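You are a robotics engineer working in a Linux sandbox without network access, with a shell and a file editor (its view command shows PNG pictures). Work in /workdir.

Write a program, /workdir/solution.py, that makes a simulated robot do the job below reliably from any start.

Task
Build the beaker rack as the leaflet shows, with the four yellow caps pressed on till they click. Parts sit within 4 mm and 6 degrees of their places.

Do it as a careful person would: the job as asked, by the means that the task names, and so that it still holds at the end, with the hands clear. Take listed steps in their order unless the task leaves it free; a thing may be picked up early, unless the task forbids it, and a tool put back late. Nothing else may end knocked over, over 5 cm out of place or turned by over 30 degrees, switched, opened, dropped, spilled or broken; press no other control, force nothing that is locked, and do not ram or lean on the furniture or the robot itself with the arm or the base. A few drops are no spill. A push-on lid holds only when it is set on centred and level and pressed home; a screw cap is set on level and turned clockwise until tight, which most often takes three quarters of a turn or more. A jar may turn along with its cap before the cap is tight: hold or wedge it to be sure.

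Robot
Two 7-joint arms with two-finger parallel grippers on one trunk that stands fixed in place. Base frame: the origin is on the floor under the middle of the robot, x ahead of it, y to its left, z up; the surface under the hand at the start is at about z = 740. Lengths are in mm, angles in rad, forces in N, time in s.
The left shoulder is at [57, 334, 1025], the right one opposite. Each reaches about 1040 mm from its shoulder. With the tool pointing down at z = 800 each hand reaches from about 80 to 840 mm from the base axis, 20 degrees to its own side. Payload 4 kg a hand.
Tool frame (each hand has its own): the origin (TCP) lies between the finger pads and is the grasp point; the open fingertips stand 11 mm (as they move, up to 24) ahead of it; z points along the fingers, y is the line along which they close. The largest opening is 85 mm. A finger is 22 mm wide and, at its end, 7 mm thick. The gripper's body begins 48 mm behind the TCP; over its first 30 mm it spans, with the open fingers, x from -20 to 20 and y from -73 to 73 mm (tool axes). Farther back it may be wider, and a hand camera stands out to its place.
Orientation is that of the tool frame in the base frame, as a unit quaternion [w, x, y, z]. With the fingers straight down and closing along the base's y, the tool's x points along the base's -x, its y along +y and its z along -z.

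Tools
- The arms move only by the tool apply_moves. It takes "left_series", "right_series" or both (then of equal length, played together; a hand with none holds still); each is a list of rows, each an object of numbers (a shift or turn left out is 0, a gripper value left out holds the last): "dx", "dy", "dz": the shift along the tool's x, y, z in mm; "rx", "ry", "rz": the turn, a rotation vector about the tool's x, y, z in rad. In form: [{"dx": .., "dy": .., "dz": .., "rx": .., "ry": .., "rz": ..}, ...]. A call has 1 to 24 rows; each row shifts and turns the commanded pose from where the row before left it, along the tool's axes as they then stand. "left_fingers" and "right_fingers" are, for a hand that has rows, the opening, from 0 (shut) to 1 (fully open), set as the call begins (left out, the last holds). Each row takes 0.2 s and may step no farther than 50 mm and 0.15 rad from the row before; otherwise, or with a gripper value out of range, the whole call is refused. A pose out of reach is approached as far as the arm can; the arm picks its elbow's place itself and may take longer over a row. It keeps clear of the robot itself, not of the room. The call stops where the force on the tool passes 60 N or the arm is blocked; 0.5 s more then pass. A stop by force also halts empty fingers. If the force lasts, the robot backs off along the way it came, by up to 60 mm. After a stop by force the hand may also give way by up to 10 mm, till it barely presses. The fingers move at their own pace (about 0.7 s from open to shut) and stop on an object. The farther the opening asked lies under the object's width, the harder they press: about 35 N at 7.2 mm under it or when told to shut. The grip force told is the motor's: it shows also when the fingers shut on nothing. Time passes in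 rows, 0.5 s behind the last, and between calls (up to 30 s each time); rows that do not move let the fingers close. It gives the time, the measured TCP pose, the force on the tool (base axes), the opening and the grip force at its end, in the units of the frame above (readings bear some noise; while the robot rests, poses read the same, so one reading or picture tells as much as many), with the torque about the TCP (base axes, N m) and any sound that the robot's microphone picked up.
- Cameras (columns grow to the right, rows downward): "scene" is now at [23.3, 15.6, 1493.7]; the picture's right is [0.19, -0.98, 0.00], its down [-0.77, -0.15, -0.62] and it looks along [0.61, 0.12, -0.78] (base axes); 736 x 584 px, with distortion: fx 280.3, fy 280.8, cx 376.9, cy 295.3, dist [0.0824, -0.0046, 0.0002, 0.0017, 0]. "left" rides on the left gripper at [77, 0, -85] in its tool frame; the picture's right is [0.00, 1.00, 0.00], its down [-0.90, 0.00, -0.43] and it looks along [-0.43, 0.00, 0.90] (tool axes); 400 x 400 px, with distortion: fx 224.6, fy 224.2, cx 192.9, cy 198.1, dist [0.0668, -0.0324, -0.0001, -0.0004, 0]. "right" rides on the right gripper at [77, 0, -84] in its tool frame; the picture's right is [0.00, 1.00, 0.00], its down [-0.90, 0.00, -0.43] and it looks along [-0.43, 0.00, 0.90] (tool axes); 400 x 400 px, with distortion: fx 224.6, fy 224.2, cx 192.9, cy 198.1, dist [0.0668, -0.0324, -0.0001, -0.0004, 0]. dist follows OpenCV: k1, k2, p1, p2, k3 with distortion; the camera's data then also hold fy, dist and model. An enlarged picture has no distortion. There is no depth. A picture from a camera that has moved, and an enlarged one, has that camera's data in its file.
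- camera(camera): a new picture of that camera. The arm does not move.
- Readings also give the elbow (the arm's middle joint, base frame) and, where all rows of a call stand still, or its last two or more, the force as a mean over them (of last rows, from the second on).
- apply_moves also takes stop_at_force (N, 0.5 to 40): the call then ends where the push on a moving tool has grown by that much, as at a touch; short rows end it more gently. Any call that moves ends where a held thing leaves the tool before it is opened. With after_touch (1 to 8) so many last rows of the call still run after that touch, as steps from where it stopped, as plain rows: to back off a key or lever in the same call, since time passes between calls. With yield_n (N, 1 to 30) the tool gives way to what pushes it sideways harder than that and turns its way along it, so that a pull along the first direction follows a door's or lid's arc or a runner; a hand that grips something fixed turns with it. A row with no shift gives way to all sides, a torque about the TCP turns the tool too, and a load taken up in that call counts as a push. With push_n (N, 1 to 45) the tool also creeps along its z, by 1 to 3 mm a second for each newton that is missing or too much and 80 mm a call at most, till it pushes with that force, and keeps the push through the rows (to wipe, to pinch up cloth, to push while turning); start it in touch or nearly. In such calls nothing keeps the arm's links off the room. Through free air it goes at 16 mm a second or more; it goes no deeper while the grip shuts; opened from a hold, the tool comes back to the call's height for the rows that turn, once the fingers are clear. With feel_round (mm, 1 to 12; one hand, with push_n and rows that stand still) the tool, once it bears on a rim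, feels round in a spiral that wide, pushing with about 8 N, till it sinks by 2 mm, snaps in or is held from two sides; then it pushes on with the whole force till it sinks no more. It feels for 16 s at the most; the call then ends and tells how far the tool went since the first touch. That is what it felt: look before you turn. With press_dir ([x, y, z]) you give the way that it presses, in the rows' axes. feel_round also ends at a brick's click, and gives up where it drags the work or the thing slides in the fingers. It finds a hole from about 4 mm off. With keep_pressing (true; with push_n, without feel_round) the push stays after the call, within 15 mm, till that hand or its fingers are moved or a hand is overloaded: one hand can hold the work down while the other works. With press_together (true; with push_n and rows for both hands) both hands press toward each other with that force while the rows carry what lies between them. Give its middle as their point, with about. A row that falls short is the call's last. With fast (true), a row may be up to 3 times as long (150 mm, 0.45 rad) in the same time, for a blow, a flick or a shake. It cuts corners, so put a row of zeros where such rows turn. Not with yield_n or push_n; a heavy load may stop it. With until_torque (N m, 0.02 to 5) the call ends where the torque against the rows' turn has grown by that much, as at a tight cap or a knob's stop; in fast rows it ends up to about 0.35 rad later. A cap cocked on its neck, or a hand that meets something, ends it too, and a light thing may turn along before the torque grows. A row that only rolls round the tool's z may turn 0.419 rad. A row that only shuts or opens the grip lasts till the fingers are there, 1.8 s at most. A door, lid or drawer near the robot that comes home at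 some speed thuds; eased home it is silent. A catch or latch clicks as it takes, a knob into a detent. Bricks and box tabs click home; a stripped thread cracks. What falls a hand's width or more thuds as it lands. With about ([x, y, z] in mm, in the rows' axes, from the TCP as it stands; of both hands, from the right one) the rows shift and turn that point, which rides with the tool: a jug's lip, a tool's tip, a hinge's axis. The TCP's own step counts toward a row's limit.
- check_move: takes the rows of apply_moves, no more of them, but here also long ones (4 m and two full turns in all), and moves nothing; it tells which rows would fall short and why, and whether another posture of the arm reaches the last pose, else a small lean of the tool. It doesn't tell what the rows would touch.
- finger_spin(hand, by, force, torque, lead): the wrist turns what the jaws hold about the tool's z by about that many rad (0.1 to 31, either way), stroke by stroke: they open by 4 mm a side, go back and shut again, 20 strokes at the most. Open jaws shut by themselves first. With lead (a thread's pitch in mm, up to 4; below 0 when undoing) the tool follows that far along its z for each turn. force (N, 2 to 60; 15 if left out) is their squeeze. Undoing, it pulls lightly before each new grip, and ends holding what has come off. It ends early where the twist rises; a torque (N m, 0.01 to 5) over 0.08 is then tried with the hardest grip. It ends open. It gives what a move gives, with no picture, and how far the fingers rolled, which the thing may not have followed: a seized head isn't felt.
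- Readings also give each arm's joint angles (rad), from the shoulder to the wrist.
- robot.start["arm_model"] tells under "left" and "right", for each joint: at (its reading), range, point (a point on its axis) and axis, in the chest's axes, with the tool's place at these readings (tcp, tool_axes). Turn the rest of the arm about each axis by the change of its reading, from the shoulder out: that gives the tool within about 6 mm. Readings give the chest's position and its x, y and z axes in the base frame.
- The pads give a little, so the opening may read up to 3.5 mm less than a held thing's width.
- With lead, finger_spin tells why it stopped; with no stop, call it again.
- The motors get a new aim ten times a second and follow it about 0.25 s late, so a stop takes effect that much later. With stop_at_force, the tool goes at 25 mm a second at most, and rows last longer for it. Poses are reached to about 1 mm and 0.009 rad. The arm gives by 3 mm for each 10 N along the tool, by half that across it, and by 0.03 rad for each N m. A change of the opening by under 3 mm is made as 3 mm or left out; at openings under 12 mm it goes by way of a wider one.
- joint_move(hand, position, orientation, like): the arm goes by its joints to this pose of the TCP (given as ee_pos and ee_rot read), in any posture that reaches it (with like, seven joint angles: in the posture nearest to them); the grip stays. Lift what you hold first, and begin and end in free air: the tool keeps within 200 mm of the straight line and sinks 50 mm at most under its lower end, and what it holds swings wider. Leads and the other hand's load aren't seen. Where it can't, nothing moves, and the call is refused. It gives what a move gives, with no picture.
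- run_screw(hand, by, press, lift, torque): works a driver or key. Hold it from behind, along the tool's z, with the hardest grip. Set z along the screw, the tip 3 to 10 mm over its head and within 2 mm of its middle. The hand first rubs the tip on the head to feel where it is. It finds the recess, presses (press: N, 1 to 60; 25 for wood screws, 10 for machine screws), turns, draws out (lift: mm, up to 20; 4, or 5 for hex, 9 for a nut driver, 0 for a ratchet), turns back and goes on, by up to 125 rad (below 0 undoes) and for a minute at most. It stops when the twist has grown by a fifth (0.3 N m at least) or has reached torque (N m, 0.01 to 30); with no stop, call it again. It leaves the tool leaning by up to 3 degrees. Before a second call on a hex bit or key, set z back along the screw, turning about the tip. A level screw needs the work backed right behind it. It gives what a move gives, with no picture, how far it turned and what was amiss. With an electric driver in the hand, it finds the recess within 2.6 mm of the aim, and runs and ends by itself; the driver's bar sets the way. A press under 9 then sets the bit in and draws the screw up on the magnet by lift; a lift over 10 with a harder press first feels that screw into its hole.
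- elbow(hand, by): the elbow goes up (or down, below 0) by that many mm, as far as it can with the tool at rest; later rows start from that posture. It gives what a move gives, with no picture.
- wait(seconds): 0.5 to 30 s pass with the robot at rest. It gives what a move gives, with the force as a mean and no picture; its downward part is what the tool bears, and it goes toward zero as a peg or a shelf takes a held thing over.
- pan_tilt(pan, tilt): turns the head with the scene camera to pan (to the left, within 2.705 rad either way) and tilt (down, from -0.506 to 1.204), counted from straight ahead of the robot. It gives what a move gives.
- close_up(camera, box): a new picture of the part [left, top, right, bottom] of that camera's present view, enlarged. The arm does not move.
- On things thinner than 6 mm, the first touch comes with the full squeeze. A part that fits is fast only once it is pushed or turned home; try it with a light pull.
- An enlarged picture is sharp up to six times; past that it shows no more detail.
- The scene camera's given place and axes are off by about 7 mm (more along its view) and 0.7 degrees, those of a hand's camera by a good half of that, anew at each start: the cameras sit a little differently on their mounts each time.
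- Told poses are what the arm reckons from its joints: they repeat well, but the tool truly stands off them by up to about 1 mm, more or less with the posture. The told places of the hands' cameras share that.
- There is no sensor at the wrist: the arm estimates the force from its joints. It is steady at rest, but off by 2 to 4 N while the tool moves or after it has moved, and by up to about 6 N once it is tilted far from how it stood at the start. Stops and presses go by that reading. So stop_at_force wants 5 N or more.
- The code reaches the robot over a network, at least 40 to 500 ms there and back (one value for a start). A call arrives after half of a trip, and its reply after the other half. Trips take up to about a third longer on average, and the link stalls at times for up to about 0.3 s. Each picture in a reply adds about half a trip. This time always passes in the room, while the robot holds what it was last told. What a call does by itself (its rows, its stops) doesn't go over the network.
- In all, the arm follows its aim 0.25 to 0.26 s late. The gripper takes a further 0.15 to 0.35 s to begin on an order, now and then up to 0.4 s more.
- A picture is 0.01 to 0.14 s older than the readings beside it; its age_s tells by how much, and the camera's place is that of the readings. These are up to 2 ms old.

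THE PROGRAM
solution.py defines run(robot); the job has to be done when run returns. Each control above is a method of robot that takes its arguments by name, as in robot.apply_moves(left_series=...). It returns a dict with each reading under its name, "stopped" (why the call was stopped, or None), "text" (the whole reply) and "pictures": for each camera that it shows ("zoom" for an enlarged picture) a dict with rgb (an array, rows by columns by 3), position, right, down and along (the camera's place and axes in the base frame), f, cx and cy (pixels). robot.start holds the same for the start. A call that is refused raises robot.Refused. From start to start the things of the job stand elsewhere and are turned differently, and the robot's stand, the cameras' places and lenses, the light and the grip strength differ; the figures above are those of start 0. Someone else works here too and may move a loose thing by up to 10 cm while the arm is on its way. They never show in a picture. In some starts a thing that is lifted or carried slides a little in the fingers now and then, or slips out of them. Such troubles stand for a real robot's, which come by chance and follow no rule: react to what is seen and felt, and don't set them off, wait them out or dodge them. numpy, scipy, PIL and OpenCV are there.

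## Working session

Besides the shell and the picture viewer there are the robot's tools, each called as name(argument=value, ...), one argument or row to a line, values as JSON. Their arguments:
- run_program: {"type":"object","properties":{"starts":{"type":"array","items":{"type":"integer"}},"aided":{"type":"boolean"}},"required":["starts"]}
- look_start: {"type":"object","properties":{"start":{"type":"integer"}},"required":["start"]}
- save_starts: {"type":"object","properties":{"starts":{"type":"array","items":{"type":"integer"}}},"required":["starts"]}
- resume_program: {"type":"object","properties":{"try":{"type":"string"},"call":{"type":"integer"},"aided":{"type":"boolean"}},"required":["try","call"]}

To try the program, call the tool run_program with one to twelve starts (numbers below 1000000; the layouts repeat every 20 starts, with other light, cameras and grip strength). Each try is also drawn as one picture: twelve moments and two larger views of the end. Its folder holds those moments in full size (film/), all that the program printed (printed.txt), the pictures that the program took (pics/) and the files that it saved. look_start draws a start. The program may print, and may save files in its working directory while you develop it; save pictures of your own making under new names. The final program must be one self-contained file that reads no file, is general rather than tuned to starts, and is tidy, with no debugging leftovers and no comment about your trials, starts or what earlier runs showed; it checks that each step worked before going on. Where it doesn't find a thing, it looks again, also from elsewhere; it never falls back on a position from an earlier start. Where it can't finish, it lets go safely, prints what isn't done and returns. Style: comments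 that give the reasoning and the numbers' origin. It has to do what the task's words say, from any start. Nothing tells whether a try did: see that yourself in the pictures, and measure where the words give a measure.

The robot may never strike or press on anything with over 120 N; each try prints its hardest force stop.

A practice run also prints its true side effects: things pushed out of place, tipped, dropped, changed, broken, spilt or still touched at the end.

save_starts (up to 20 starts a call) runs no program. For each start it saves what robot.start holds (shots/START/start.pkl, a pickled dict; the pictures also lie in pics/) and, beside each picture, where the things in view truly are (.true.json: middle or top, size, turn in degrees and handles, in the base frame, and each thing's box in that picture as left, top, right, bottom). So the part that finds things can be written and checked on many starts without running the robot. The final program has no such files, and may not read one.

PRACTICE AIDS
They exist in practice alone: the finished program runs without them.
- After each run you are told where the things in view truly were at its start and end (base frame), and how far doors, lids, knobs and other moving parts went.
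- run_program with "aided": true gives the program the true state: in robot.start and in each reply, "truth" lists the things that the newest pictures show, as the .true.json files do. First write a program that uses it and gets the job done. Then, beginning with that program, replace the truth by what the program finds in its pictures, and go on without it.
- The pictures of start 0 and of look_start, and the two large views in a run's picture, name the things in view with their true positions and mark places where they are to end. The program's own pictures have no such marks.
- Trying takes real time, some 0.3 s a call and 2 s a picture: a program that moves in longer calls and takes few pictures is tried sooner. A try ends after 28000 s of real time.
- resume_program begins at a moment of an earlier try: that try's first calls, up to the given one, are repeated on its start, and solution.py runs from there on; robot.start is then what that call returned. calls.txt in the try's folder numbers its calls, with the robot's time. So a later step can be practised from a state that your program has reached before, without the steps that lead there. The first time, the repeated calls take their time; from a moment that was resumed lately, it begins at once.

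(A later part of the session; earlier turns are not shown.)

```bash
cd /workdir/dev && cat build.sh && cat src/a_geom.py src/b_vision.py
```

```text
#!/bin/bash
# build.sh [extra hook files]: dev build with logging
cd /workdir/dev; cat src/[a-y]_*.py > sol.py; cat sol.py src/z_hooks.py "$@" > ../solution.py; python -c "
import sys; sys.path.insert(0,'/workdir'); import solution"; rm -rf /workdir/__pycache__
"""Builds the beaker rack: three grey dividers, three blue ones, four posts, the top frame, four caps.

Every part has a solid model, and its pose is found by fitting the model's edges to pictures. Each
part goes through one loop: locate it, take it, measure it again in the hand just above its place,
lower it till it touches, let go, and look whether it sits. A part that has slid, has been moved or
has fallen merely enters that loop in another pose. Lengths are in mm and angles in rad; poses are
4 x 4 matrices in the robot's base frame.
"""
from collections import namedtuple
from contextlib import suppress
from copy import copy
from functools import lru_cache
from itertools import product

import cv2
import numpy as np
from scipy.optimize import least_squares
from scipy.spatial import ConvexHull
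from scipy.spatial.transform import Rotation

TABLE = 740.0
UP = np.array([0.0, 0.0, 1.0])
inv = np.linalg.inv
norm = np.linalg.norm
RNG = np.random.default_rng(0)


# ---------------------------------------------------------------------------------------- poses

def pose(shift=(0, 0, 0), turn=(0, 0, 0)):
    """A pose from a shift and a rotation vector; rows of them give a stack of poses."""
    shift, turn = np.broadcast_arrays(np.asarray(shift, float), np.asarray(turn, float))
    out = np.zeros(shift.shape[:-1] + (4, 4))
    out[..., :3, :3] = Rotation.from_rotvec(turn.copy()).as_matrix()
    out[..., :3, 3] = shift
    out[..., 3, 3] = 1
    return out


def six(T):
    """The shift and rotation vector of a pose, as six numbers."""
    return np.concatenate([T[..., :3, 3], Rotation.from_matrix(T[..., :3, :3]).as_rotvec()], axis=-1)


def carry(T, points):
    return np.asarray(points, float) @ T[:3, :3].T + T[:3, 3]


def raised(T, by):
    return pose(by * UP) @ T


def unit(v):
    return v / (norm(v, axis=-1, keepdims=True) + 1e-12)


def wrap(angle, middle=0.0, period=2 * np.pi):
    return (angle - middle + period / 2) % period + middle - period / 2


def spun(T, towards):
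    """The pose(s) turned about their own z so that their x leans as far as it can `towards`."""
    out = T.copy()
    out[..., :3, 1] = unit(np.cross(T[..., :3, 2], towards + np.array([1e-6, 2e-6, 0])))
    out[..., :3, 0] = np.cross(out[..., :3, 1], T[..., :3, 2])
    return out


# --------------------------------------------------------------------------------- solid models

def box(xs, ys, zs):
    return np.array(list(product(xs, ys, zs)), float)


def ring(radius, z, count=12):
    angles = (np.arange(count) + 0.5) * 2 * np.pi / count
    return np.c_[radius * np.cos(angles), radius * np.sin(angles), np.full(count, z)]


def fourfold(solids):
    return [carry(pose(turn=k * np.pi / 2 * UP), solid) for k in range(4) for solid in solids]


def circle_edge(centre, radius, faces, count):
    """Edge samples on a level circle. Its two faces look out (0), up (90), in (180) or down (-90 degrees)."""
    return [(centre + radius * r, np.cross(UP, r), *(np.cos(a) * r + np.sin(a) * UP for a in np.radians(faces)),
             2 * np.pi * radius / count) for r in ring(1, 0, count)]


class Shape:
    """A rigid thing as a union of convex solids, with sample points along its edges.

    A sample is its point, the edge's direction, the normals of the two faces that meet there, and
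    the length of edge that it stands for.
    """
    is_round = False

    def __init__(self, solids, more_edges=(), spacing=4.0):
        self.solids, self.spacing = solids, spacing
        self.corners = np.vstack(solids)
        self.outermost = self.corners[ConvexHull(self.corners).vertices]
        self.radius = norm(self.corners, axis=1).max()
        self.hulls = [ConvexHull(solid) for solid in solids]
        faces = [np.unique(hull.equations.round(6) + 0.0, axis=0) for hull in self.hulls]
        self.planes = np.vstack(faces)
        self.first = np.cumsum([0] + [len(f) for f in faces[:-1]])
        samples = self.edge_samples() + list(more_edges)
        self.points, self.tangents, self.normals_a, self.normals_b, self.lengths = map(np.array, zip(*samples))
        self.flip = pose(2 * self.points[:, 2].mean() * UP, (np.pi, 0, 0))      # turns it over on the spot
        squares = (self.points ** 2).mean(0)
        self.levers = np.sqrt(squares.sum() - squares)      # how far a turn of 1 rad about each axis moves the edges

    def edge_samples(self):
        samples = []
        for hull in self.hulls:
            for i, neighbours in enumerate(hull.neighbors):
                for j in neighbours[neighbours > i]:
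                    a, b = hull.equations[i, :3], hull.equations[j, :3]
                    if a @ b > 0.999:
                        continue
                    p, q = hull.points[np.intersect1d(hull.simplices[i], hull.simplices[j])]
                    count = int(np.ceil(norm(q - p) / self.spacing))
                    samples += [(p + (q - p) * (k + 0.5) / count, unit(q - p), a, b, norm(q - p) / count)
                                for k in range(count)]
        # A sample that also lies on a second solid is on a seam, not on an edge.
        touched = (self.distances(np.array([s[0] for s in samples])) < 0.05).sum(axis=1)
        return [s for s, count in zip(samples, touched) if count == 1]

    def distances(self, points):
        """How far each point is outside each solid (a lower bound; negative inside)."""
        return np.maximum.reduceat(points @ self.planes[:, :3].T + self.planes[:, 3], self.first, axis=1)

    def lowest(self, poses):
        """The height of the shape's lowest point, at each of these poses."""
        return (poses[..., 2, :3] @ self.outermost.T).min(-1) + poses[..., 2, 3]

    def hides(self, eye, points, grow):
        """Whether the shape, grown by so much, cuts the line from the eye to each point."""
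        height = self.planes[:, :3] @ eye + self.planes[:, 3] - grow
        rate = (points - eye) @ self.planes[:, :3].T + 1e-9
        crossing = -height / rate
        enter = np.maximum.reduceat(np.where(rate < 0, crossing, 0), self.first, axis=1)
        leave = np.minimum.reduceat(np.where(rate > 0, crossing, 1), self.first, axis=1)
        return ((enter > 0) & (enter < np.minimum(leave, 1))).any(axis=1)    # the camera's own case has enter = 0


class RoundShape(Shape):
    """A turned part, from sections (radius, z, radius, z) and visible circles. It is drawn with its x towards the eye."""
    is_round = True

    def __init__(self, sections, rims):
        self.sections = sections
        solids = [np.vstack([ring(r0, z0), ring(r1, z1)]) for r0, z0, r1, z1 in sections]
        super().__init__(solids, [s for r, z, *faces in rims for s in circle_edge(z * UP, r, faces, 16)])

    def edge_samples(self):
        samples, front = [], np.array([1.0, 0, 0])
        for (r0, z0, r1, z1), side in product(self.sections, (-1, 1)):
            p, q = np.array([0, side * r0, z0]), np.array([0, side * r1, z1])
            count = int(np.ceil(norm(q - p) / 2.5))
            lean = np.array([0, 1e-3 * side, 0])
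            samples += [(p + (q - p) * (k + 0.5) / count, unit(q - p), lean + front, lean - front, norm(q - p) / count)
                        for k in range(count)]
        return samples


# The kit's measures, in mm, as read off enlarged pictures. Each model's origin is its middle.
PITCH = 57.0        # from slot to slot
CORNER = 108.0      # from the rack's middle to a post, along each axis
CORNERS = [np.array([x, y, 0]) * CORNER for x, y in ((1, -1), (-1, -1), (1, 1), (-1, 1))]


def divider_shape(slots_up):
    """228 x 4 x 56, with three slots 5.2 wide and half as deep as the plate, and chamfered lead-ins."""
    side = 1 if slots_up else -1
    end_cut = {1: 3, -1: 6}     # the upper corners are cut back by 3 mm, the lower ones by 6

    def plate(x0, x1, half, cut0, cut1):
        outline = [(x0, 0), (x1, 0), (x0, 28 - cut0), (x0 + 3, 28), (x1, 28 - cut1), (x1 - 3, 28)]
        return np.array([(x, y, half * z) for x, z in outline for y in (-2, 2)], float)

    bounds = [-114] + [x + d for x in (-PITCH, 0, PITCH) for d in (-2.6, 2.6)] + [114]
    cuts = [end_cut[side]] + [6] * 6 + [end_cut[side]]
    teeth = [plate(*bounds[k:k + 2], side, *cuts[k:k + 2]) for k in range(0, 8, 2)]
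    return Shape(teeth + [plate(-114, 114, -side, end_cut[-side], end_cut[-side])])


def square_shape(half_height, wall, hole, more=()):
    """240 mm square: four walls between 24 mm corner blocks, each of which has a hole."""
    zs = (-half_height, half_height)
    side = [box((120 - wall, 120), (-96, 96), zs), box((96, 120), (96, 120), zs), *more]
    return Shape(fourfold(side), [s for c in CORNERS for s in circle_edge(c + half_height * UP, hole, (90, 180), 20)])


RIBS = [box((107, 115), (y + 2.6 * s, y + 6.1 * s), (-15, 20)) for y in (-PITCH, 0, PITCH) for s in (-1, 1)]
BASE = square_shape(20, 5, 6.5, RIBS)
FRAME = square_shape(10, 10, 5.5)
RACK = Shape(BASE.solids + [solid + 75 * UP for solid in FRAME.solids])     # the base with the frame on
GREY, BLUE = divider_shape(True), divider_shape(False)
POST = RoundShape([(4.25, -48.5, 6, -45.5), (6, -45.5, 6, -28.5), (9, -28.5, 9, 16.5), (5, 16.5, 5, 43.5),
                   (5, 43.5, 2, 48.5)], [(4.25, -48.5, 0, -90), (9, -28.5, 0, -90), (9, 16.5, 0, 90), (2, 48.5, 0, 90)])
# Only the hole, a seam and the chamfer tell a cap's top from its underside.
CAP = RoundShape([(11, -8.5, 11, 6.5), (11, 6.5, 9, 8.5)],
                 [(5.4, -8.5, -90, -90), (11, -8.5, 0, -90), (11, 3.5, 0, 0), (11, 6.5, 0, 45), (9, 8.5, 45, 90)])

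# What the kit comes on. The dividers stand 34 mm apart in clips; the posts stand in a row of collars
# inside the frame, opposite a row of caps. These layouts only tell where to look first.
CLIP_ROWS = 34.0 * np.array([2.5, 1.5, 0.5, -0.5, -1.5, -2.5])
TRAY_ROWS = (66.0, 22.0, -22.0, -66.0)


def tray_shapes(x, y, fittings):
    """A tray's floor, and apart from it its rim and fittings, whose edges a search has to ignore."""
    section = np.array([(-6, 0), (6, 0), (-6, 4), (6, 4), (-3, 9), (1, 9)])
    rim = [np.array([(s * (x + d), end, z) for d, z in section for end in (-y, y)], float) for s in (-1, 1)]
    rim += [np.array([(end, s * (y + d), z) for d, z in section for end in (-x, x)], float) for s in (-1, 1)]
    return Shape([box((-x, x), (-y, y), (0, 4))]), Shape(rim + fittings)


DIVIDER_TRAY, CLIPS = tray_shapes(135, 117, [box((x - 6, x + 6), (y - 6, y + 6), (4, 20)) for x in (-87, 87) for y in CLIP_ROWS])
FRAME_TRAY, COLLARS = tray_shapes(142, 142, [np.vstack([ring(10, 4), ring(10, 16)]) + [35, y, 0] for y in TRAY_ROWS])
BLUE_TRIO = Shape([solid + [0, y, 0] for solid in BLUE.solids for y in (-34, 0, 34)])
# The leaflet is an A3 board that leans back at 62 degrees. As an obstacle it is 7 mm stouter all round,
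# and cut into strips, which give its slope to the map of heights.
LEAN = pose(turn=(0, -1.08, 0))
BOARD = Shape([carry(LEAN, box((0, 297), (-210, 210), (-3, 0)))], spacing=10)
LEAFLET = Shape([carry(LEAN, box((x, x + 26), (-217, 217), (-10, 7))) for x in range(-7, 305, 26)], spacing=10)


def fingertip(opening):
    """How far the fingertips stand ahead of the TCP: they swing on 57 mm links, from 11 to 24 mm."""
    return np.sqrt(57 ** 2 - (opening / 2 - 5) ** 2) - 32.5


@lru_cache(maxsize=None)
def hand_shape(opening):
    """The gripper, its camera and the wrist, in the tool frame; drawn over pictures and a little stout."""
    y, tip = opening / 2, fingertip(opening)

    def link(half_width, outline):
        return np.array([(x, y_, z) for x in (-half_width, half_width) for y_, z in outline], float)

    pad = [(x, y_, z) for x, z in ((7, tip), (11, tip - 4), (11, tip - 38)) for y_ in (y, y + 7)]
    finger = [np.array(pad + [(-x, y_, z) for x, y_, z in pad]),
              link(8, [(y + 7, tip - 2), (y + 12, tip - 7), (y + 7, tip - 38), (y + 14, tip - 38)]),
              link(19.5, [(y + 1, tip - 41), (y + 13, tip - 38), (y + 32, tip - 47), (6, -78), (60, -95),
                          (56 + y * 0.4, -85 + y * 0.3)])]
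    return Shape(finger + [f * [1, -1, 1] for f in finger] + [
        np.vstack([box((-20, 20), (-30, 30), (-66,)), ring(41, -85), ring(46, -150)]),
        np.vstack([ring(49, -135), ring(49, -320)]),
        box((45, 100), (-19, 19), (-125, -88)),     # the camera
        box((20, 75), (-50, 50), (-175, -140)),     # its bracket
        box((-75, -35), (-20, 20), (-120, -80))])   # the box opposite


LIMB = Shape([np.vstack([ring(85, -250), ring(85, 250)])], spacing=100)     # an upper arm or a forearm


class Body:
    """A shape at a pose."""

    def __init__(self, shape, where, colour=''):
        self.shape, self.pose, self.colour = shape, where, colour

    def distance(self, points):
        return self.shape.distances(carry(inv(self.pose), points)).min(axis=1)

    def hides(self, eye, points, grow):
        back = inv(self.pose)
        return self.shape.hides(carry(back, eye), carry(back, points), grow)


# --------------------------------------------------------------------------------------- vision

def ramp(value, low, high):
    return np.clip((value - low) / (high - low), 0, 1)


# How much a pixel looks like each material, from 0 to 1. They are ratios, so that shade and the
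# cameras' exposure matter little; the bounds lie between the material and the wood or the trays.
COLOURS = {
    'blue': lambda r, g, b: ramp((b - np.maximum(r, g)) / (b + 20), 0.12, 0.24),
    'yellow': lambda r, g, b: ramp((np.minimum(r, g) - b) / (r + 20), 0.35, 0.48),
    'pale grey': lambda r, g, b: ramp(abs(r - b) / (r + 20), 0.2, 0.11) * ramp(g, 60, 200),
    'grey': lambda r, g, b: ramp(abs(r - b) / (r + 20), 0.2, 0.11) * ramp(g, 40, 150),
    'beige': lambda r, g, b: ramp((r - b) / (r + 20), 0.08, 0.2) * ramp(g, 50, 140),
}
BASE_COLOUR = np.array([215, 195, 155])     # as it looks where the trays look neutral


def sample(image, uv):
    uv = uv.astype(np.float32)
    return cv2.remap(image, uv[..., 0], uv[..., 1], cv2.INTER_LINEAR, borderMode=cv2.BORDER_CONSTANT)


def slopes(image):
    return [cv2.Sobel(image, cv2.CV_32F, dx, 1 - dx, scale=1 / 8) for dx in (1, 0)]


def camera_pose(picture):
    axes = np.column_stack([picture[key] for key in ('right', 'down', 'along')])
    return pose(picture['position'], Rotation.from_matrix(axes).as_rotvec())


class View:
    """An undistorted picture, its camera's pose, and the robot's own bodies at that moment."""

    def __init__(self, picture, mount, gains, robot_bodies):
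        self.told = camera_pose(picture)
        self.camera = self.told @ mount
        self.f, self.centre = picture['f'], np.array([picture['cx'], picture['cy']])
        self.robot_bodies, self.wiped = robot_bodies, False
        self.rgb = cv2.GaussianBlur((picture['rgb'] * gains).astype(np.float32), (0, 0), 0.8)
< truncated lines 318-344 >
... grow in [(Body(shape, T), -0.4)] + [(b, 0.3) for b in others] + [(b, 1.5) for b in self.robot_bodies]:
            index = index[~body.hides(self.eye, points[index], grow)]
        return index

    def cover(self, bodies):
        """A mask of the pixels that these bodies take up."""
        mask = np.zeros(self.rgb.shape[:2], np.uint8)
        for body in bodies:
            for solid in body.shape.solids:
                points = carry(body.pose, solid)
                points = points[(points - self.eye) @ self.camera[:3, 2] > 5]
                if len(points) > 2:
                    cv2.fillConvexPoly(mask, cv2.convexHull(self.project(points).round().astype(np.int32)), 1)
        return cv2.dilate(mask, np.ones((5, 5), np.uint8)) > 0

    def without(self, bodies):
        """A copy of the view from which the edges of these bodies are wiped; of rough models, all that they cover."""
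        mask = self.cover([body for body in bodies if body.shape in (LEAFLET, CLIPS, COLLARS)]).astype(np.uint8)
        for body in bodies:
            shape, T = body.shape, self.posed(body.shape, body.pose)
            index = self.visible(shape, T, [])
            half = shape.tangents[index] * shape.lengths[index, None] / 2
            ends = [self.project(carry(T, shape.points[index] + side * half)) for side in (-1, 1)]
            width = int(2 + 1.5 * self.pixels_per_mm(T[:3, 3]))
            cv2.polylines(mask, list(np.stack(ends, axis=1).round().astype(np.int32)), False, 1, width)
        view = copy(self)
        view.gx, view.gy = (np.where(mask[..., None], 0, slope) for slope in (self.gx, self.gy))
        view.wiped = True
        return view

    def cues(self, colour, ignored):
        """Per pixel: the thinned edges beside a colour, as doubled-angle vectors, and the likeness to it.

        With doubled angles an edge along a model's edge counts for it and one across it against it,
        so that a lattice or other clutter sums to nothing.
        """
        xx, yy, xy = [(a * b).sum(2) for a, b in ((self.gx, self.gx), (self.gy, self.gy), (self.gx, self.gy))]
        energy = np.hypot(xx - yy, 2 * xy) + 1e-6
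        angle = np.arctan2(2 * xy, xx - yy) / 2
        grid, step = np.indices(energy.shape)[::-1].transpose(1, 2, 0), np.dstack([np.cos(angle), np.sin(angle)])
        crest = energy >= np.maximum(sample(energy, grid + step), sample(energy, grid - step))
        likeness = COLOURS[colour](*self.rgb.transpose(2, 0, 1))
        beside = ramp(cv2.dilate(likeness, np.ones((5, 5), np.uint8)), -0.05, 0.3)
        weight = crest * beside / (energy + 3 * self.faint ** 2)
        cues = np.dstack([weight * (xx - yy), weight * 2 * xy, likeness]).astype(np.float32)
        cues[self.cover(ignored), 2 * self.wiped:] = 0      # the edges that a wiped view has left do count
        return cues


class Evidence:
    """Scores many poses of a shape at once against one view, blurred so that near misses count."""

    def __init__(self, view, shape, colour, index, ignored, near):
        self.view, self.shape = view, shape
        stride = len(index) // 130 + 1      # some 100 samples are enough for a search
        self.index, self.lengths = index[::stride], shape.lengths[index[::stride]] * stride
        self.cues, self.zoom = view.cues(colour, ignored), view.pixels_per_mm(near)

    def blur(self, mm):
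        # The maps are shrunk till the blur is 1.5 of their pixels; 3.8 = 1.5 sqrt(2 pi) scales a clean edge to 1.
        size = np.ceil(self.view.size / max(1.0, mm * self.zoom / 1.5)).astype(int)
        self.shrink = size / self.view.size
        maps = cv2.GaussianBlur(cv2.resize(self.cues, tuple(size), interpolation=cv2.INTER_AREA), (0, 0), 1.5)
        self.maps = 3.8 * np.dstack([maps[..., :2] / np.float32(self.shrink[0]), *slopes(maps[..., 2])])

    def score(self, poses):
        """The length of edge, in mm, that the picture bears out, plus the outline with the right colour inside."""
        view, shape, index = self.view, self.shape, self.index
        if not len(index):
            return np.zeros(len(poses))
        local = (inv(view.camera) @ view.posed(shape, poses))[:, :3].astype(np.float32)

        def turned(vectors):
            return (local[:, :, :3] @ vectors[index].T.astype(np.float32)).transpose(1, 0, 2)

        point = turned(shape.points) + local[:, :, 3].T[:, :, None]
        a, b = turned(shape.normals_a), turned(shape.normals_b)
        front_a, front_b = (point * a).sum(0) < 0, (point * b).sum(0) < 0
        across = np.cross(point, turned(shape.tangents), axis=0)    # normal of the plane through eye and edge
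        length = np.hypot(across[0], across[1]) + 1e-6
        nx, ny = across[:2] / length * np.sign((across * (a + b)).sum(0))
        depth = np.maximum(point[2], 1)
        uv = view.centre + view.f * (point[:2] / depth).transpose(1, 2, 0)
        cos2, sin2, cx, cy = sample(self.maps, (uv + 0.5) * self.shrink - 0.5).transpose(2, 0, 1)
        edge = np.clip(cos2 * (nx * nx - ny * ny) + sin2 * 2 * nx * ny, -0.5, 1) - 0.1
        outline = front_a != front_b
        gain = edge * (outline + 0.5 * (front_a & front_b)) - 1.5 * outline * (cx * nx + cy * ny)
        return (gain * np.minimum(length / depth, 1)) @ self.lengths


class Guess:
    """A guessed pose, and its uncertainty along and about some axes (the thing's own, if none are given)."""

    def __init__(self, where, spread, axes=None):
        self.pose, self.spread = where, np.asarray(spread, float)
        self.pivot = np.eye(4) if axes is None else inv(where) @ axes

    def moved(self, poses, steps):
        return poses @ self.pivot @ pose(steps[..., :3], steps[..., 3:]) @ inv(self.pivot)

    def offsets(self, poses):
        return six(inv(self.pose @ self.pivot) @ poses @ self.pivot)


def level_guess(where, shift, turn):
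    """A guess for a thing that may have been pushed about, but neither lifted nor tilted."""
    return Guess(where, (shift, shift, 0.3, 0.002, 0.002, turn), pose(where[:3, 3]))


def climb(shape, seeds, evidence, guess, blurs, penalty, keep, cell):
    """Lets the best seeds climb by random steps through ever sharper maps; returns the best few.

    Of seeds that stand alike within `cell` times the blur only one is kept, so that one decoy can't take all places.
    """
    def score(poses):
        return np.concatenate([sum(e.score(chunk) for e in evidence) - penalty(chunk)
                               for chunk in np.array_split(poses, len(poses) // 500 + 1)])

    # A step moves the shape's edges by about the blur, so a long, thin part may roll far in one.
    squares = (carry(inv(guess.pivot), shape.points) ** 2).mean(0)
    levers = np.r_[1, 1, 1, np.sqrt(squares.sum() - squares)]
    poses = seeds
    for blur in blurs:
        for e in evidence:
            e.blur(blur)
        scores = score(poses)
        order = np.argsort(-scores)
        cells = np.c_[poses[order, :3, 3] / (cell * blur), poses[order, :3, 2]].round()
        best = order[np.sort(np.unique(cells, axis=0, return_index=True)[1])[:keep]]
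        poses, scores = poses[best], scores[best]
        stride = np.minimum(0.7 * blur / levers, 0.5 * guess.spread)
        for _ in range(6):
            size = (10 * len(poses), 6)
            trials = guess.moved(np.repeat(poses, 10, axis=0), RNG.normal(size=size) * stride * (RNG.random(size) < 0.6))
            gains = score(trials).reshape(-1, 10)
            better = gains.max(1) > scores
            poses[better] = trials[10 * np.arange(len(poses)) + gains.argmax(1)][better]
            scores = np.maximum(scores, gains.max(1))
        keep = max(keep // 2, 4)
    return poses[np.argsort(-scores)]


def refine(shape, T, guess, views, others):
    """Gauss-Newton fit of the visible edges to the nearest crests in the pictures.

    Returns the pose, the length of edge that lies on a crest, and the length that should be visible.
    """
    offsets = np.arange(-5, 5.1, 0.5)
    for round_no, reach in enumerate((2.5, 2.0, 1.5, 1.2, 1.0, 1.0)):
        if round_no % 3 == 0:
            seen = [view.visible(shape, T, others) for view in views]
        matrix, vector = np.diag(guess.spread ** -2), -guess.offsets(T) / guess.spread ** 2
        matched = shown = 0.0
        for view, index in zip(views, seen):
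            if not len(index):
                continue
            drawn, axes = view.posed(shape, T), T @ guess.pivot
            points = carry(drawn, shape.points[index])
            uv, depth = view.project(points), (points - view.eye) @ view.camera[:3, 2]
            across = np.cross(points - view.eye, shape.tangents[index] @ drawn[:3, :3].T)
            normal = across @ view.camera[:3, :2]
            length = norm(normal, axis=1) + 1e-6
            normal, across = normal / length[:, None], across / length[:, None]
            line = uv[:, None] + offsets[:, None] * normal[:, None]
            gx, gy = sample(view.gx, line), sample(view.gy, line)
            nx, ny = normal[:, 0, None, None], normal[:, 1, None, None]
            slope, slant = norm(gx * nx + gy * ny, axis=2), norm(gy * nx - gx * ny, axis=2)
            left, mid, right = slope[:, :-2], slope[:, 1:-1], slope[:, 2:]
            crest = (mid > left) & (mid >= right) & (slant[:, 1:-1] < 0.6 * mid)
            offset = offsets[1:-1] + 0.25 * crest * (right - left) / np.maximum(2 * mid - left - right, 1e-6)
            weight = crest * mid ** 2 / (mid ** 2 + 3 * view.faint ** 2) * np.exp(-0.5 * (offset / reach) ** 2)
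            pick = np.arange(len(index)), weight.argmax(1)
            lengths = shape.lengths[index] * np.minimum(length / depth, 1)
            weight, offset = weight[pick] * lengths, offset[pick]
            matched, shown = matched + weight.sum(), shown + lengths.sum()
            push = (across * (view.f / depth)[:, None]) @ axes[:3, :3]
            jacobian = np.c_[push, np.cross(carry(inv(axes), points), push)]
            # Each 10 mm of edge counts as one measurement, good to 0.5 pixel and 0.3 mm of the model.
            weight = weight / 10 / (0.5 ** 2 + (0.3 * view.f / depth) ** 2)
            matrix, vector = matrix + (jacobian.T * weight) @ jacobian, vector + jacobian.T @ (weight * offset)
        T = guess.moved(T, np.linalg.solve(matrix, vector))
    return T, matched, shown


def apart(shape, T, other):
    """The farthest that any point of the shape lies from where it would be at the other pose."""
    if shape.is_round:
        T = spun(T, other[:3, 0])
    return norm(carry(T, shape.corners) - carry(other, shape.corners), axis=1).max()


def best_of(shape, candidates, count, guess_for, views, others, penalty):
    """Refines so many distinct candidates; returns the best pose and the share of its edges that is borne out."""
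    tried = []
    for T in candidates:
        if len(tried) < count and all(apart(shape, T, other) > 1.5 for other in tried):
            tried.append(T)
    fits = [refine(shape, T, guess_for(T), views, others) for T in tried]
    T, matched, shown = max(fits, key=lambda f: f[1] - 0.25 * f[2] - penalty(f[0]))
    return T, matched / (shown + 0.3 * shape.radius)


def fit(shape, colour, guess, views, others):
    """The pose near a guess, and how well the pictures bear it out (0 to 1)."""
    evidence = [Evidence(v, shape, colour, v.visible(shape, guess.pose, others), [], guess.pose[:3, 3]) for v in views]

    def penalty(poses):
        return 0.015 * shape.radius * ((guess.offsets(poses) / guess.spread) ** 2).sum(-1)

    seeds = guess.moved(guess.pose, RNG.normal(size=(500, 6)) * guess.spread * np.linspace(0, 1.5, 500)[:, None])
    doubt = max(guess.spread[:3].max(), guess.spread[3:].max() * shape.radius)
    found = climb(shape, seeds, evidence, guess, [b for b in (6, 3) if b < 0.7 * doubt] + [1.5, 0.8], penalty, 16, 0.3)
    return best_of(shape, [found[0], guess.pose, *found[1:]], 4, lambda T: guess, views, others, penalty)


LEVEL, ANYHOW = (20, 20, 0.3, 0.002, 0.002, 0.2), (20, 20, 20, 0.5, 0.5, 0.5)     # how freely a search may step


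def seek(shape, colour, seeds, spread, views, others, hints=()):
    """The best pose among widely strewn seeds and a few hints. What known things of that colour explain is left out."""
    alike = [body for body in others if body.shape is LEAFLET or colour in body.colour]     # pale grey is grey, too
    evidence = [Evidence(v, shape, colour, np.arange(len(shape.points)), alike + v.robot_bodies, seeds[:, :3, 3].mean(0))
                for v in views]

    def sunk(poses):
        return 0.1 * shape.radius * np.maximum(TABLE - 2 - shape.lowest(poses), 0)

    def unlikely(T):
        inside = sum(shape.lengths[body.distance(carry(T, shape.points)) < -1].sum() for body in others)
        return sunk(T) + 4 * inside - sum(e.score(T[None])[0] for e in evidence)

    blurs = [blur for blur in (10, 6, 3, 1.5) if blur < 0.7 * shape.levers.min()]
    found = climb(shape, seeds, evidence, Guess(seeds[0], spread), blurs, sunk, 240, 2)
    return best_of(shape, [*hints, *found], 10, lambda T: Guess(T, spread), views, others, unlikely)


def seek_base(view):
    """The base is as pale as the table and full of edges; what stands out is its square of four dark holes."""
    cell, origin = 2.0, np.array([150, -550, TABLE + 40])
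    plane = origin + cell * np.indices((400, 550, 1)).reshape(3, 400, 550).transpose(1, 2, 0)
    top, green, blue = sample(view.rgb, view.project(plane)).transpose(2, 0, 1)
    around = cv2.morphologyEx(top, cv2.MORPH_CLOSE, cv2.getStructuringElement(cv2.MORPH_ELLIPSE, (9, 9)))
    spots = cv2.GaussianBlur((around - top) / (around + 40), (0, 0), 1.5)
    near = cv2.dilate(spots, np.ones((3, 3), np.uint8))
    peaks = np.argwhere(spots == near)
    peaks = peaks[np.argsort(-spots[tuple(peaks.T)])[:400]]
    # Two peaks make one side. A camera that is nearer or farther than told scales it by a few per cent.
    sides = peaks[:, None] - peaks
    scales = norm(sides, axis=2) * cell / (2 * CORNER)
    ends, starts = np.argwhere(abs(scales - 1) < 0.09)[:32000].T        # OpenCV samples no longer rows
    sides, scales = sides[ends, starts], scales[ends, starts]
    corners = peaks[starts] + np.stack([0 * sides, sides, sides @ [[0, 1], [-1, 0]], sides @ [[1, 1], [-1, 1]]])
    # The frame has the same four holes, but the dark tray shows between them.
    pale = sample(cv2.blur(COLOURS['beige'](top, green, blue), (80, 80)), corners.mean(axis=0, keepdims=True)[..., ::-1])[0]
    merit = sample(near, corners[..., ::-1]).min(axis=0) * pale ** 2
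    centres = view.eye + (origin + cell * corners.mean(axis=0) @ np.eye(2, 3) - view.eye) / scales[:, None]
    squares = pose(centres - 20 * UP, wrap(np.arctan2(sides[:, 1:], sides[:, :1]), 0, np.pi / 2) * UP)
    best = np.argsort(-merit)[:(merit >= 0.6 * merit.max()).sum()]
    return best_of(BASE, squares[best], 10, lambda T: Guess(T, (3, 3, 3, 0.015, 0.015, 0.02)), [view], [], lambda T: 0)
```

```bash
cd /workdir/dev && cat src/c_arm.py src/d_parts.py
```

```text
# ----------------------------------------------------------------------------------------- arms

class Trouble(Exception):
    """A step did not go as planned, so the part has to be looked for and taken anew."""


class Link:
    """The robot's controls. A refusal is a trouble like any other; sounds are kept, since one may come a call late."""

    def __init__(self, robot):
        self.robot, self.start, self.heard = robot, robot.start, ''

    def call(self, control, **arguments):
        try:
            reply = getattr(self.robot, control)(**arguments)
        except self.robot.Refused as refusal:
            raise Trouble(f'refused: {refusal}') from refusal
        self.heard += str(reply.get('heard', ''))
        return reply


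def tool(position, yaw, pitch=0.0):
    """Fingers down, the camera's side towards `yaw`; a positive pitch tips the fingers that way."""
    return pose(position, yaw * UP) @ pose(turn=(np.pi, 0, 0)) @ pose(turn=(0, pitch, 0))


def lean(T):
    """The rotation vector that takes straight down to the tool's z."""
    axis = np.array([T[1, 2], -T[0, 2], 0])
    return unit(axis) * np.arctan2(norm(axis), -T[2, 2])


def way_out(T):
    """The steepest way up along which open pads slide off what lies between them."""
    return unit(UP - T[2, 1] * T[:3, 1])


def backed_off(T, by):
    return pose(by * way_out(T)) @ T


class Arm:
    # From the robot's arm model: upper arm, forearm, and the wrist's distance behind the TCP.
    UPPER, FORE, WRIST = 421.0, 314.0, 309.5

    def __init__(self, link, side):
        self.link, self.side, self.sign = link, side, 1 if side == 'left' else -1
        start = link.start
        self.chest = np.array(start['chest position'])
        self.shoulder = self.chest + np.dot(start['arm_model'][side]['point'][1], start['chest axes'])
        self.read(start)
        self.aim = self.pose
        self.failed = []        # tool poses that were tried in vain
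        self.lens = inv(self.pose) @ camera_pose(start['pictures'][side])

    def read(self, reply):
        w, x, y, z = reply[self.side + '_ee_rot']
        self.pose = pose(reply[self.side + '_ee_pos'], Rotation.from_quat([x, y, z, w]).as_rotvec())
        self.force, self.opening = np.array(reply[self.side + '_force']), reply[self.side + '_opening']
        self.elbow, self.joints = np.array(reply[self.side + '_elbow']), np.array(reply[self.side + '_joint angles'])
        return reply

    @property
    def hand(self):
        return Body(hand_shape(round(self.opening)), self.pose)

    @property
    def bodies(self):
        """The hand, and the two limbs, which often stand in the scene camera's way."""
        chain = np.array([self.shoulder, self.elbow, carry(self.pose, -self.WRIST * UP)])
        return [self.hand] + [Body(LIMB, pose((a + b) / 2, np.pi * unit(unit(b - a) + UP))) for a, b in zip(chain, chain[1:])]

    def yaw(self, T):
        """The camera side's azimuth once the lean is taken out, unwrapped about the middle of the last joint's range."""
        x, y, _ = T[:3, 1] - T[2, 1] / (1 - T[2, 2] + 1e-9) * (UP - T[:3, 2])
        return wrap(np.arctan2(x, -y), -0.5 * self.sign)

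    def bearing(self, point):
        return np.arctan2(*(point - self.shoulder)[1::-1])

    def strain(self, T):
        """A cost that grows as a tool pose nears the arm's limits; 5 or more means that it won't do."""
        wrist = carry(T, -self.WRIST * UP)
        line = wrist - self.shoulder
        span = norm(line)
        # The elbow stands above the line from shoulder to wrist; the wrist bends 2.04 rad at most.
        sag = np.arccos(np.clip((span ** 2 + self.FORE ** 2 - self.UPPER ** 2) / (2 * span * self.FORE), -1, 1))
        forearm = np.cos(sag) * unit(line) - np.sin(sag) * unit(UP - line[2] * line / span ** 2)
        bend, tilt = np.arccos(np.clip(forearm @ T[:3, 2], -1, 1)), np.arccos(np.clip(-T[2, 2], -1, 1))
        twist = abs(self.yaw(T) - np.arctan2(line[1], line[0]) + 0.2 * self.sign)
        # An upper arm that rises past upright lets the shoulder turn over.
        rise = np.arcsin(line[2] / span) + np.arcsin(np.sin(sag) * self.FORE / self.UPPER)
        limits = ((span, 685, 728), (-span, -300, -255), (-norm(wrist - self.chest), -230, -170), (rise, 1.4, 1.9),
                  (bend, 1.6, 1.92), (twist, 2.2, 2.85), (tilt, 0.85, 1.25))    # each with its easy value and its utmost
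        tries = sum(norm((T - bad)[:2, 3]) < 15 and abs(T - bad)[:3, :3].max() < 0.2 for bad in self.failed)
        return 0.05 * twist + 1.5 * tries + sum(5 * max(0, (x - easy) / (most - easy)) ** 2 for x, easy, most in limits)

    def between(self, A, B, step):
        """Poses from A to B. The yaw goes the way that keeps the last joint in range, not the shortest."""
        a, b = (np.r_[T[:3, 3], lean(T), self.yaw(T)] for T in (A, B))
        count = int(max(norm((b - a)[:3]) / step, (norm((b - a)[3:6]) + abs(b - a)[6]) / 0.14)) + 1     # rows turn 0.15 at most
        return [pose(v[:3], v[3:6]) @ tool((0, 0, 0), v[6]) for v in np.linspace(a, b, count + 1)[1:]]

    def move(self, *goals, step=40.0, opening=None, **options):
        """Goes through the goals in straight lines; returns whether a touch has ended the move."""
        path = [self.aim]
        for goal in goals:
            path += self.between(path[-1], goal, step)
        rows = [dict(zip(('dx', 'dy', 'dz', 'rx', 'ry', 'rz'), map(float, six(inv(a) @ b)))) for a, b in zip(path, path[1:])]
        if opening is not None:
            options[self.side + '_fingers'] = opening / 85
        for first in range(0, len(rows), 24):
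            reply = self.read(self.link.call('apply_moves', **{self.side + '_series': rows[first:first + 24]}, **options))
            stopped, short = reply['stopped'], any('out of reach' in key for key in reply)
            if stopped or short:
                self.aim = self.pose
                if stopped and 'left the tool' in stopped:
                    raise Trouble('it has slipped out')
                if short or 'stop_at_force' not in options:
                    self.failed.append(goals[-1])
                    raise Trouble(stopped or 'out of reach')
                return True
        # Rows are relative, so errors would add up: while nothing pushes, the aim leans to the reading.
        self.aim = path[-1] @ pose(*np.split(six(inv(path[-1]) @ self.pose) * (0.5 if norm(self.force) < 4 else 0), 2))
        return False

    def grip(self, opening):
        self.read(self.link.call('apply_moves', **{self.side + '_series': [{'dx': 0.0}], self.side + '_fingers': opening / 85}))

    def unwind(self):
        """Goes by its joints to a pose high beside the work, in which each is far from its ends."""
        home = tool((450, 430 * self.sign, 1030), 0)
        x, y, z, w = map(float, Rotation.from_matrix(home[:3, :3]).as_quat())
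        self.read(self.link.call('joint_move', hand=self.side, position=home[:3, 3].tolist(), orientation=[w, x, y, z],
                                 like=[0, 0.2, 0, 1.8, 0, 1.1, 0]))
        self.aim = self.pose

    def sighting(self, target, yaw, pitch, distance):
        """The tool pose from which the camera sees a point 0.2 rad above its axis, clear of the fingers."""
        T = tool((0, 0, 0), yaw, pitch)
        camera = T @ self.lens
        sight = np.cos(0.2) * camera[:3, 2] - np.sin(0.2) * camera[:3, 1]
        return pose(target - distance * sight - camera[:3, 3]) @ T

    def vantage(self, target, swing, pitch, distance):
        """A sighting swung aside from the arm's own direction, as far as the arm's reach allows."""
        options = [(abs(more) - share, self.sighting(target, self.bearing(target) + share * swing, pitch + more, distance))
                   for share in (1, 0.8, 0.6, 0.4) for more in np.arange(-0.45, 0.5, 0.15)]
        return min(options, key=lambda option: option[0] + self.strain(option[1]))[1]


# ------------------------------------------------------------------------------ parts and grasps

Grasp = namedtuple('Grasp', 'pose width opening cost')      # the tool's pose in the part's frame
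Kind = namedtuple('Kind', 'name shape colour turns lead_in slack grasps')
Plan = namedtuple('Plan', 'cost arm grasp pick place')


def grasp(point, yaw, pitch, bite, width, opening, cost=0.0, turned=np.eye(4)):
    """A grasp whose fingertips reach `bite` past a point. A slight pitch is best: the camera then looks down."""
    T = pose(point) @ turned @ tool((0, 0, 0), yaw, pitch) @ pose((bite - fingertip(width)) * UP)
    return Grasp(T, width, opening, cost + abs(pitch - 0.25))


def bite_for(depth, pitch):
    """The bite at which a pitched pad's lower corner, which has a 4 mm chamfer, goes just so deep."""
    c, s = abs(np.cos(pitch)), abs(np.sin(pitch))
    return (depth - 11 * s + 4 * min(c, s)) / c


PITCHES = (0.25, 0.15, 0.35, 0.05, 0.45, -0.1, 0.55, -0.25, 0.65)
# A post or cap that lies on its side is taken at 45 degrees, and stands once the hand has swung to
# the other 45 degrees. One that stands on its head needs two such swings.
SWINGS = np.radians([45, -45, 60, -60, 90, -90, 135, -135])

# Dividers go by their faces, in the middle if they may; a blue one half a cell aside, since the
# fingers have to fit between the grey ones.
FACE_GRASPS = [grasp((x, 0, 10), 0, p, 12, 4, 18, abs(x) / 100)
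               for x in PITCH * np.array([0, 0.5, -0.5, 1.5, -1.5]) for p in PITCHES]
# One that has fallen goes to the other hand first, so it is taken well aside. If it lies flat, or tilted
# by `lean`, it goes by its long edges; if it leans on something, by its faces, at a corner or an end.
FALLEN_GRASPS = (
    [grasp((x, 0, 0), 0, p, bite + 28 * abs(np.sin(lean)), round(56 * np.cos(lean) + 4 * abs(np.sin(lean))), opening,
           2 * abs(p) + abs(lean) + abs(x) / 100 - bite / 20 - opening / 100, pose(turn=(roll + lean, 0, 0)))
     for x in (30, -30, 85, -85, 101, -101) for roll in (np.pi / 2, -np.pi / 2) for lean in np.arange(-3, 4) / 10
     for p, bite in ((0, 9), (0, 5), (0, 1), (0.25, 5), (-0.25, 5)) for opening in (70, 62)]
    + [grasp((x, 0, z), yaw, p, 14, 4, opening, 0.3 - opening / 100, pose(turn=(roll, 0, 0)))
       for x in (103, -103) for z in (14, 0, -14) for roll in (0, np.pi) for yaw in (0, np.pi)
       for p in np.arange(-4, 5) * 0.35 for opening in (18, 11)])
POST_GRASPS = ([grasp((0, 0, -4), 0, p, 12, 18, 36) for p in PITCHES]
               + [grasp((0, 0, z), 0, p, 3.5, 18, 18 + room, 0.8 - room / 100) for p in SWINGS for z in (-6, 8, -20) for room in (16, 6)]
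               + [grasp((0, 0, z), 0, p, 4, width, width + room, 1.4 - room / 100) for p in (0, 0.4, -0.4, *SWINGS)
                  for z, width in ((26, 10), (38, 10), (-39, 12)) for room in (14, 6)])
# Caps and the frame are taken as deep as they may be: the pads end 2 to 3 mm above their undersides.
CAP_GRASPS = [grasp((0, 0, 0), 0, p, bite, 22, opening, 1 - opening / 50) for opening in (40, 32, 27)
              for p, bite in [(p, bite_for(6.5, p)) for p in PITCHES] + [(p, 3.5) for p in SWINGS]]
FINGERTIPS = grasp((0, 0, 0), 0, 0, 0, 0, 0)       # shut, to press on a point
FRAME_GRASPS = [grasp(wall, yaw + turn, p, bite_for(7.5, p), 10, 30, p) for wall, yaw in (((0, 115, 0), 0), ((115, 0, 0), np.pi / 2))
                for turn in (0, np.pi) for p in (0.15, 0.05, 0.3, -0.1)]

# `turns` is how many turns about its upright a part may be set in by; `lead_in` is how far above its
# seat it first meets the ribs, the grey dividers, the hole's rim or the pins' tips; `slack` is how far
# off its seat it may be left. The task allows 4 mm. A cap that is on its pin at all is left there to
# be pressed home: pulled off again, it would take the post along.
GREY_DIVIDER = Kind('grey divider', GREY, 'pale grey', 2, 35, 3.5, FACE_GRASPS)
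BLUE_DIVIDER = Kind('blue divider', BLUE, 'blue', 2, 56, 3.5, FACE_GRASPS)
CORNER_POST = Kind('post', POST, 'grey', 24, 20, 3.5, POST_GRASPS)
TOP_FRAME = Kind('top frame', FRAME, 'beige', 2, 32, 3.5, FRAME_GRASPS)
POST_CAP = Kind('cap', CAP, 'yellow', 24, 11, 9, CAP_GRASPS)


class Part(Body):
    """A piece of the kit: where it is believed to be, and its seat in the base's frame."""

    def __init__(self, kind, where, seat):
        super().__init__(kind.shape, where, kind.colour)
        self.kind, self.seat = kind, seat
        self.on_tray = self.taken_from = where
        self.known, self.seated = True, False
        self.symmetries = pose(turn=np.arange(kind.turns)[:, None] * 2 * np.pi / kind.turns * UP)

    def nearest(self, T):
        """Of the poses that look the same as T, the one nearest to the part's present turn."""
        if self.shape.is_round:
            return spun(T, self.pose[:3, 0])
        return max(T @ self.symmetries, key=lambda same: same[:3, 0] @ self.pose[:3, 0])


def clearance(hand, bodies):
    """The least gap between a hand and the table or any of these bodies; the first overlap ends the search."""
    points = carry(hand.pose, hand.shape.points)
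    gap = points[:, 2].min() - TABLE
    for body in bodies:
        if gap < 0:
            break
        near = points[norm(points - body.pose[:3, 3], axis=1) < body.shape.radius + 5]
        if len(near):
            theirs = carry(body.pose, body.shape.points)
            gap = min(gap, body.distance(near).min(), hand.distance(theirs).min())
    return gap


def height_map(bodies):
    """A function that gives the height of the highest thing within 16 mm of each point."""
    def cells(points):
        return np.clip((points[:, :2] + [0, 1000]) / 4, 0, 499).round().astype(np.int32)

    heights = np.full((500, 500), TABLE, np.float32)
    for solid in sorted((carry(b.pose, s) for b in bodies for s in b.shape.solids), key=lambda s: s[:, 2].max()):
        cv2.fillConvexPoly(heights, cv2.convexHull(cells(solid)), float(solid[:, 2].max()))
    heights = cv2.dilate(heights, np.ones((9, 9), np.uint8))
    return lambda points: heights[tuple(cells(points).T[::-1])]
```

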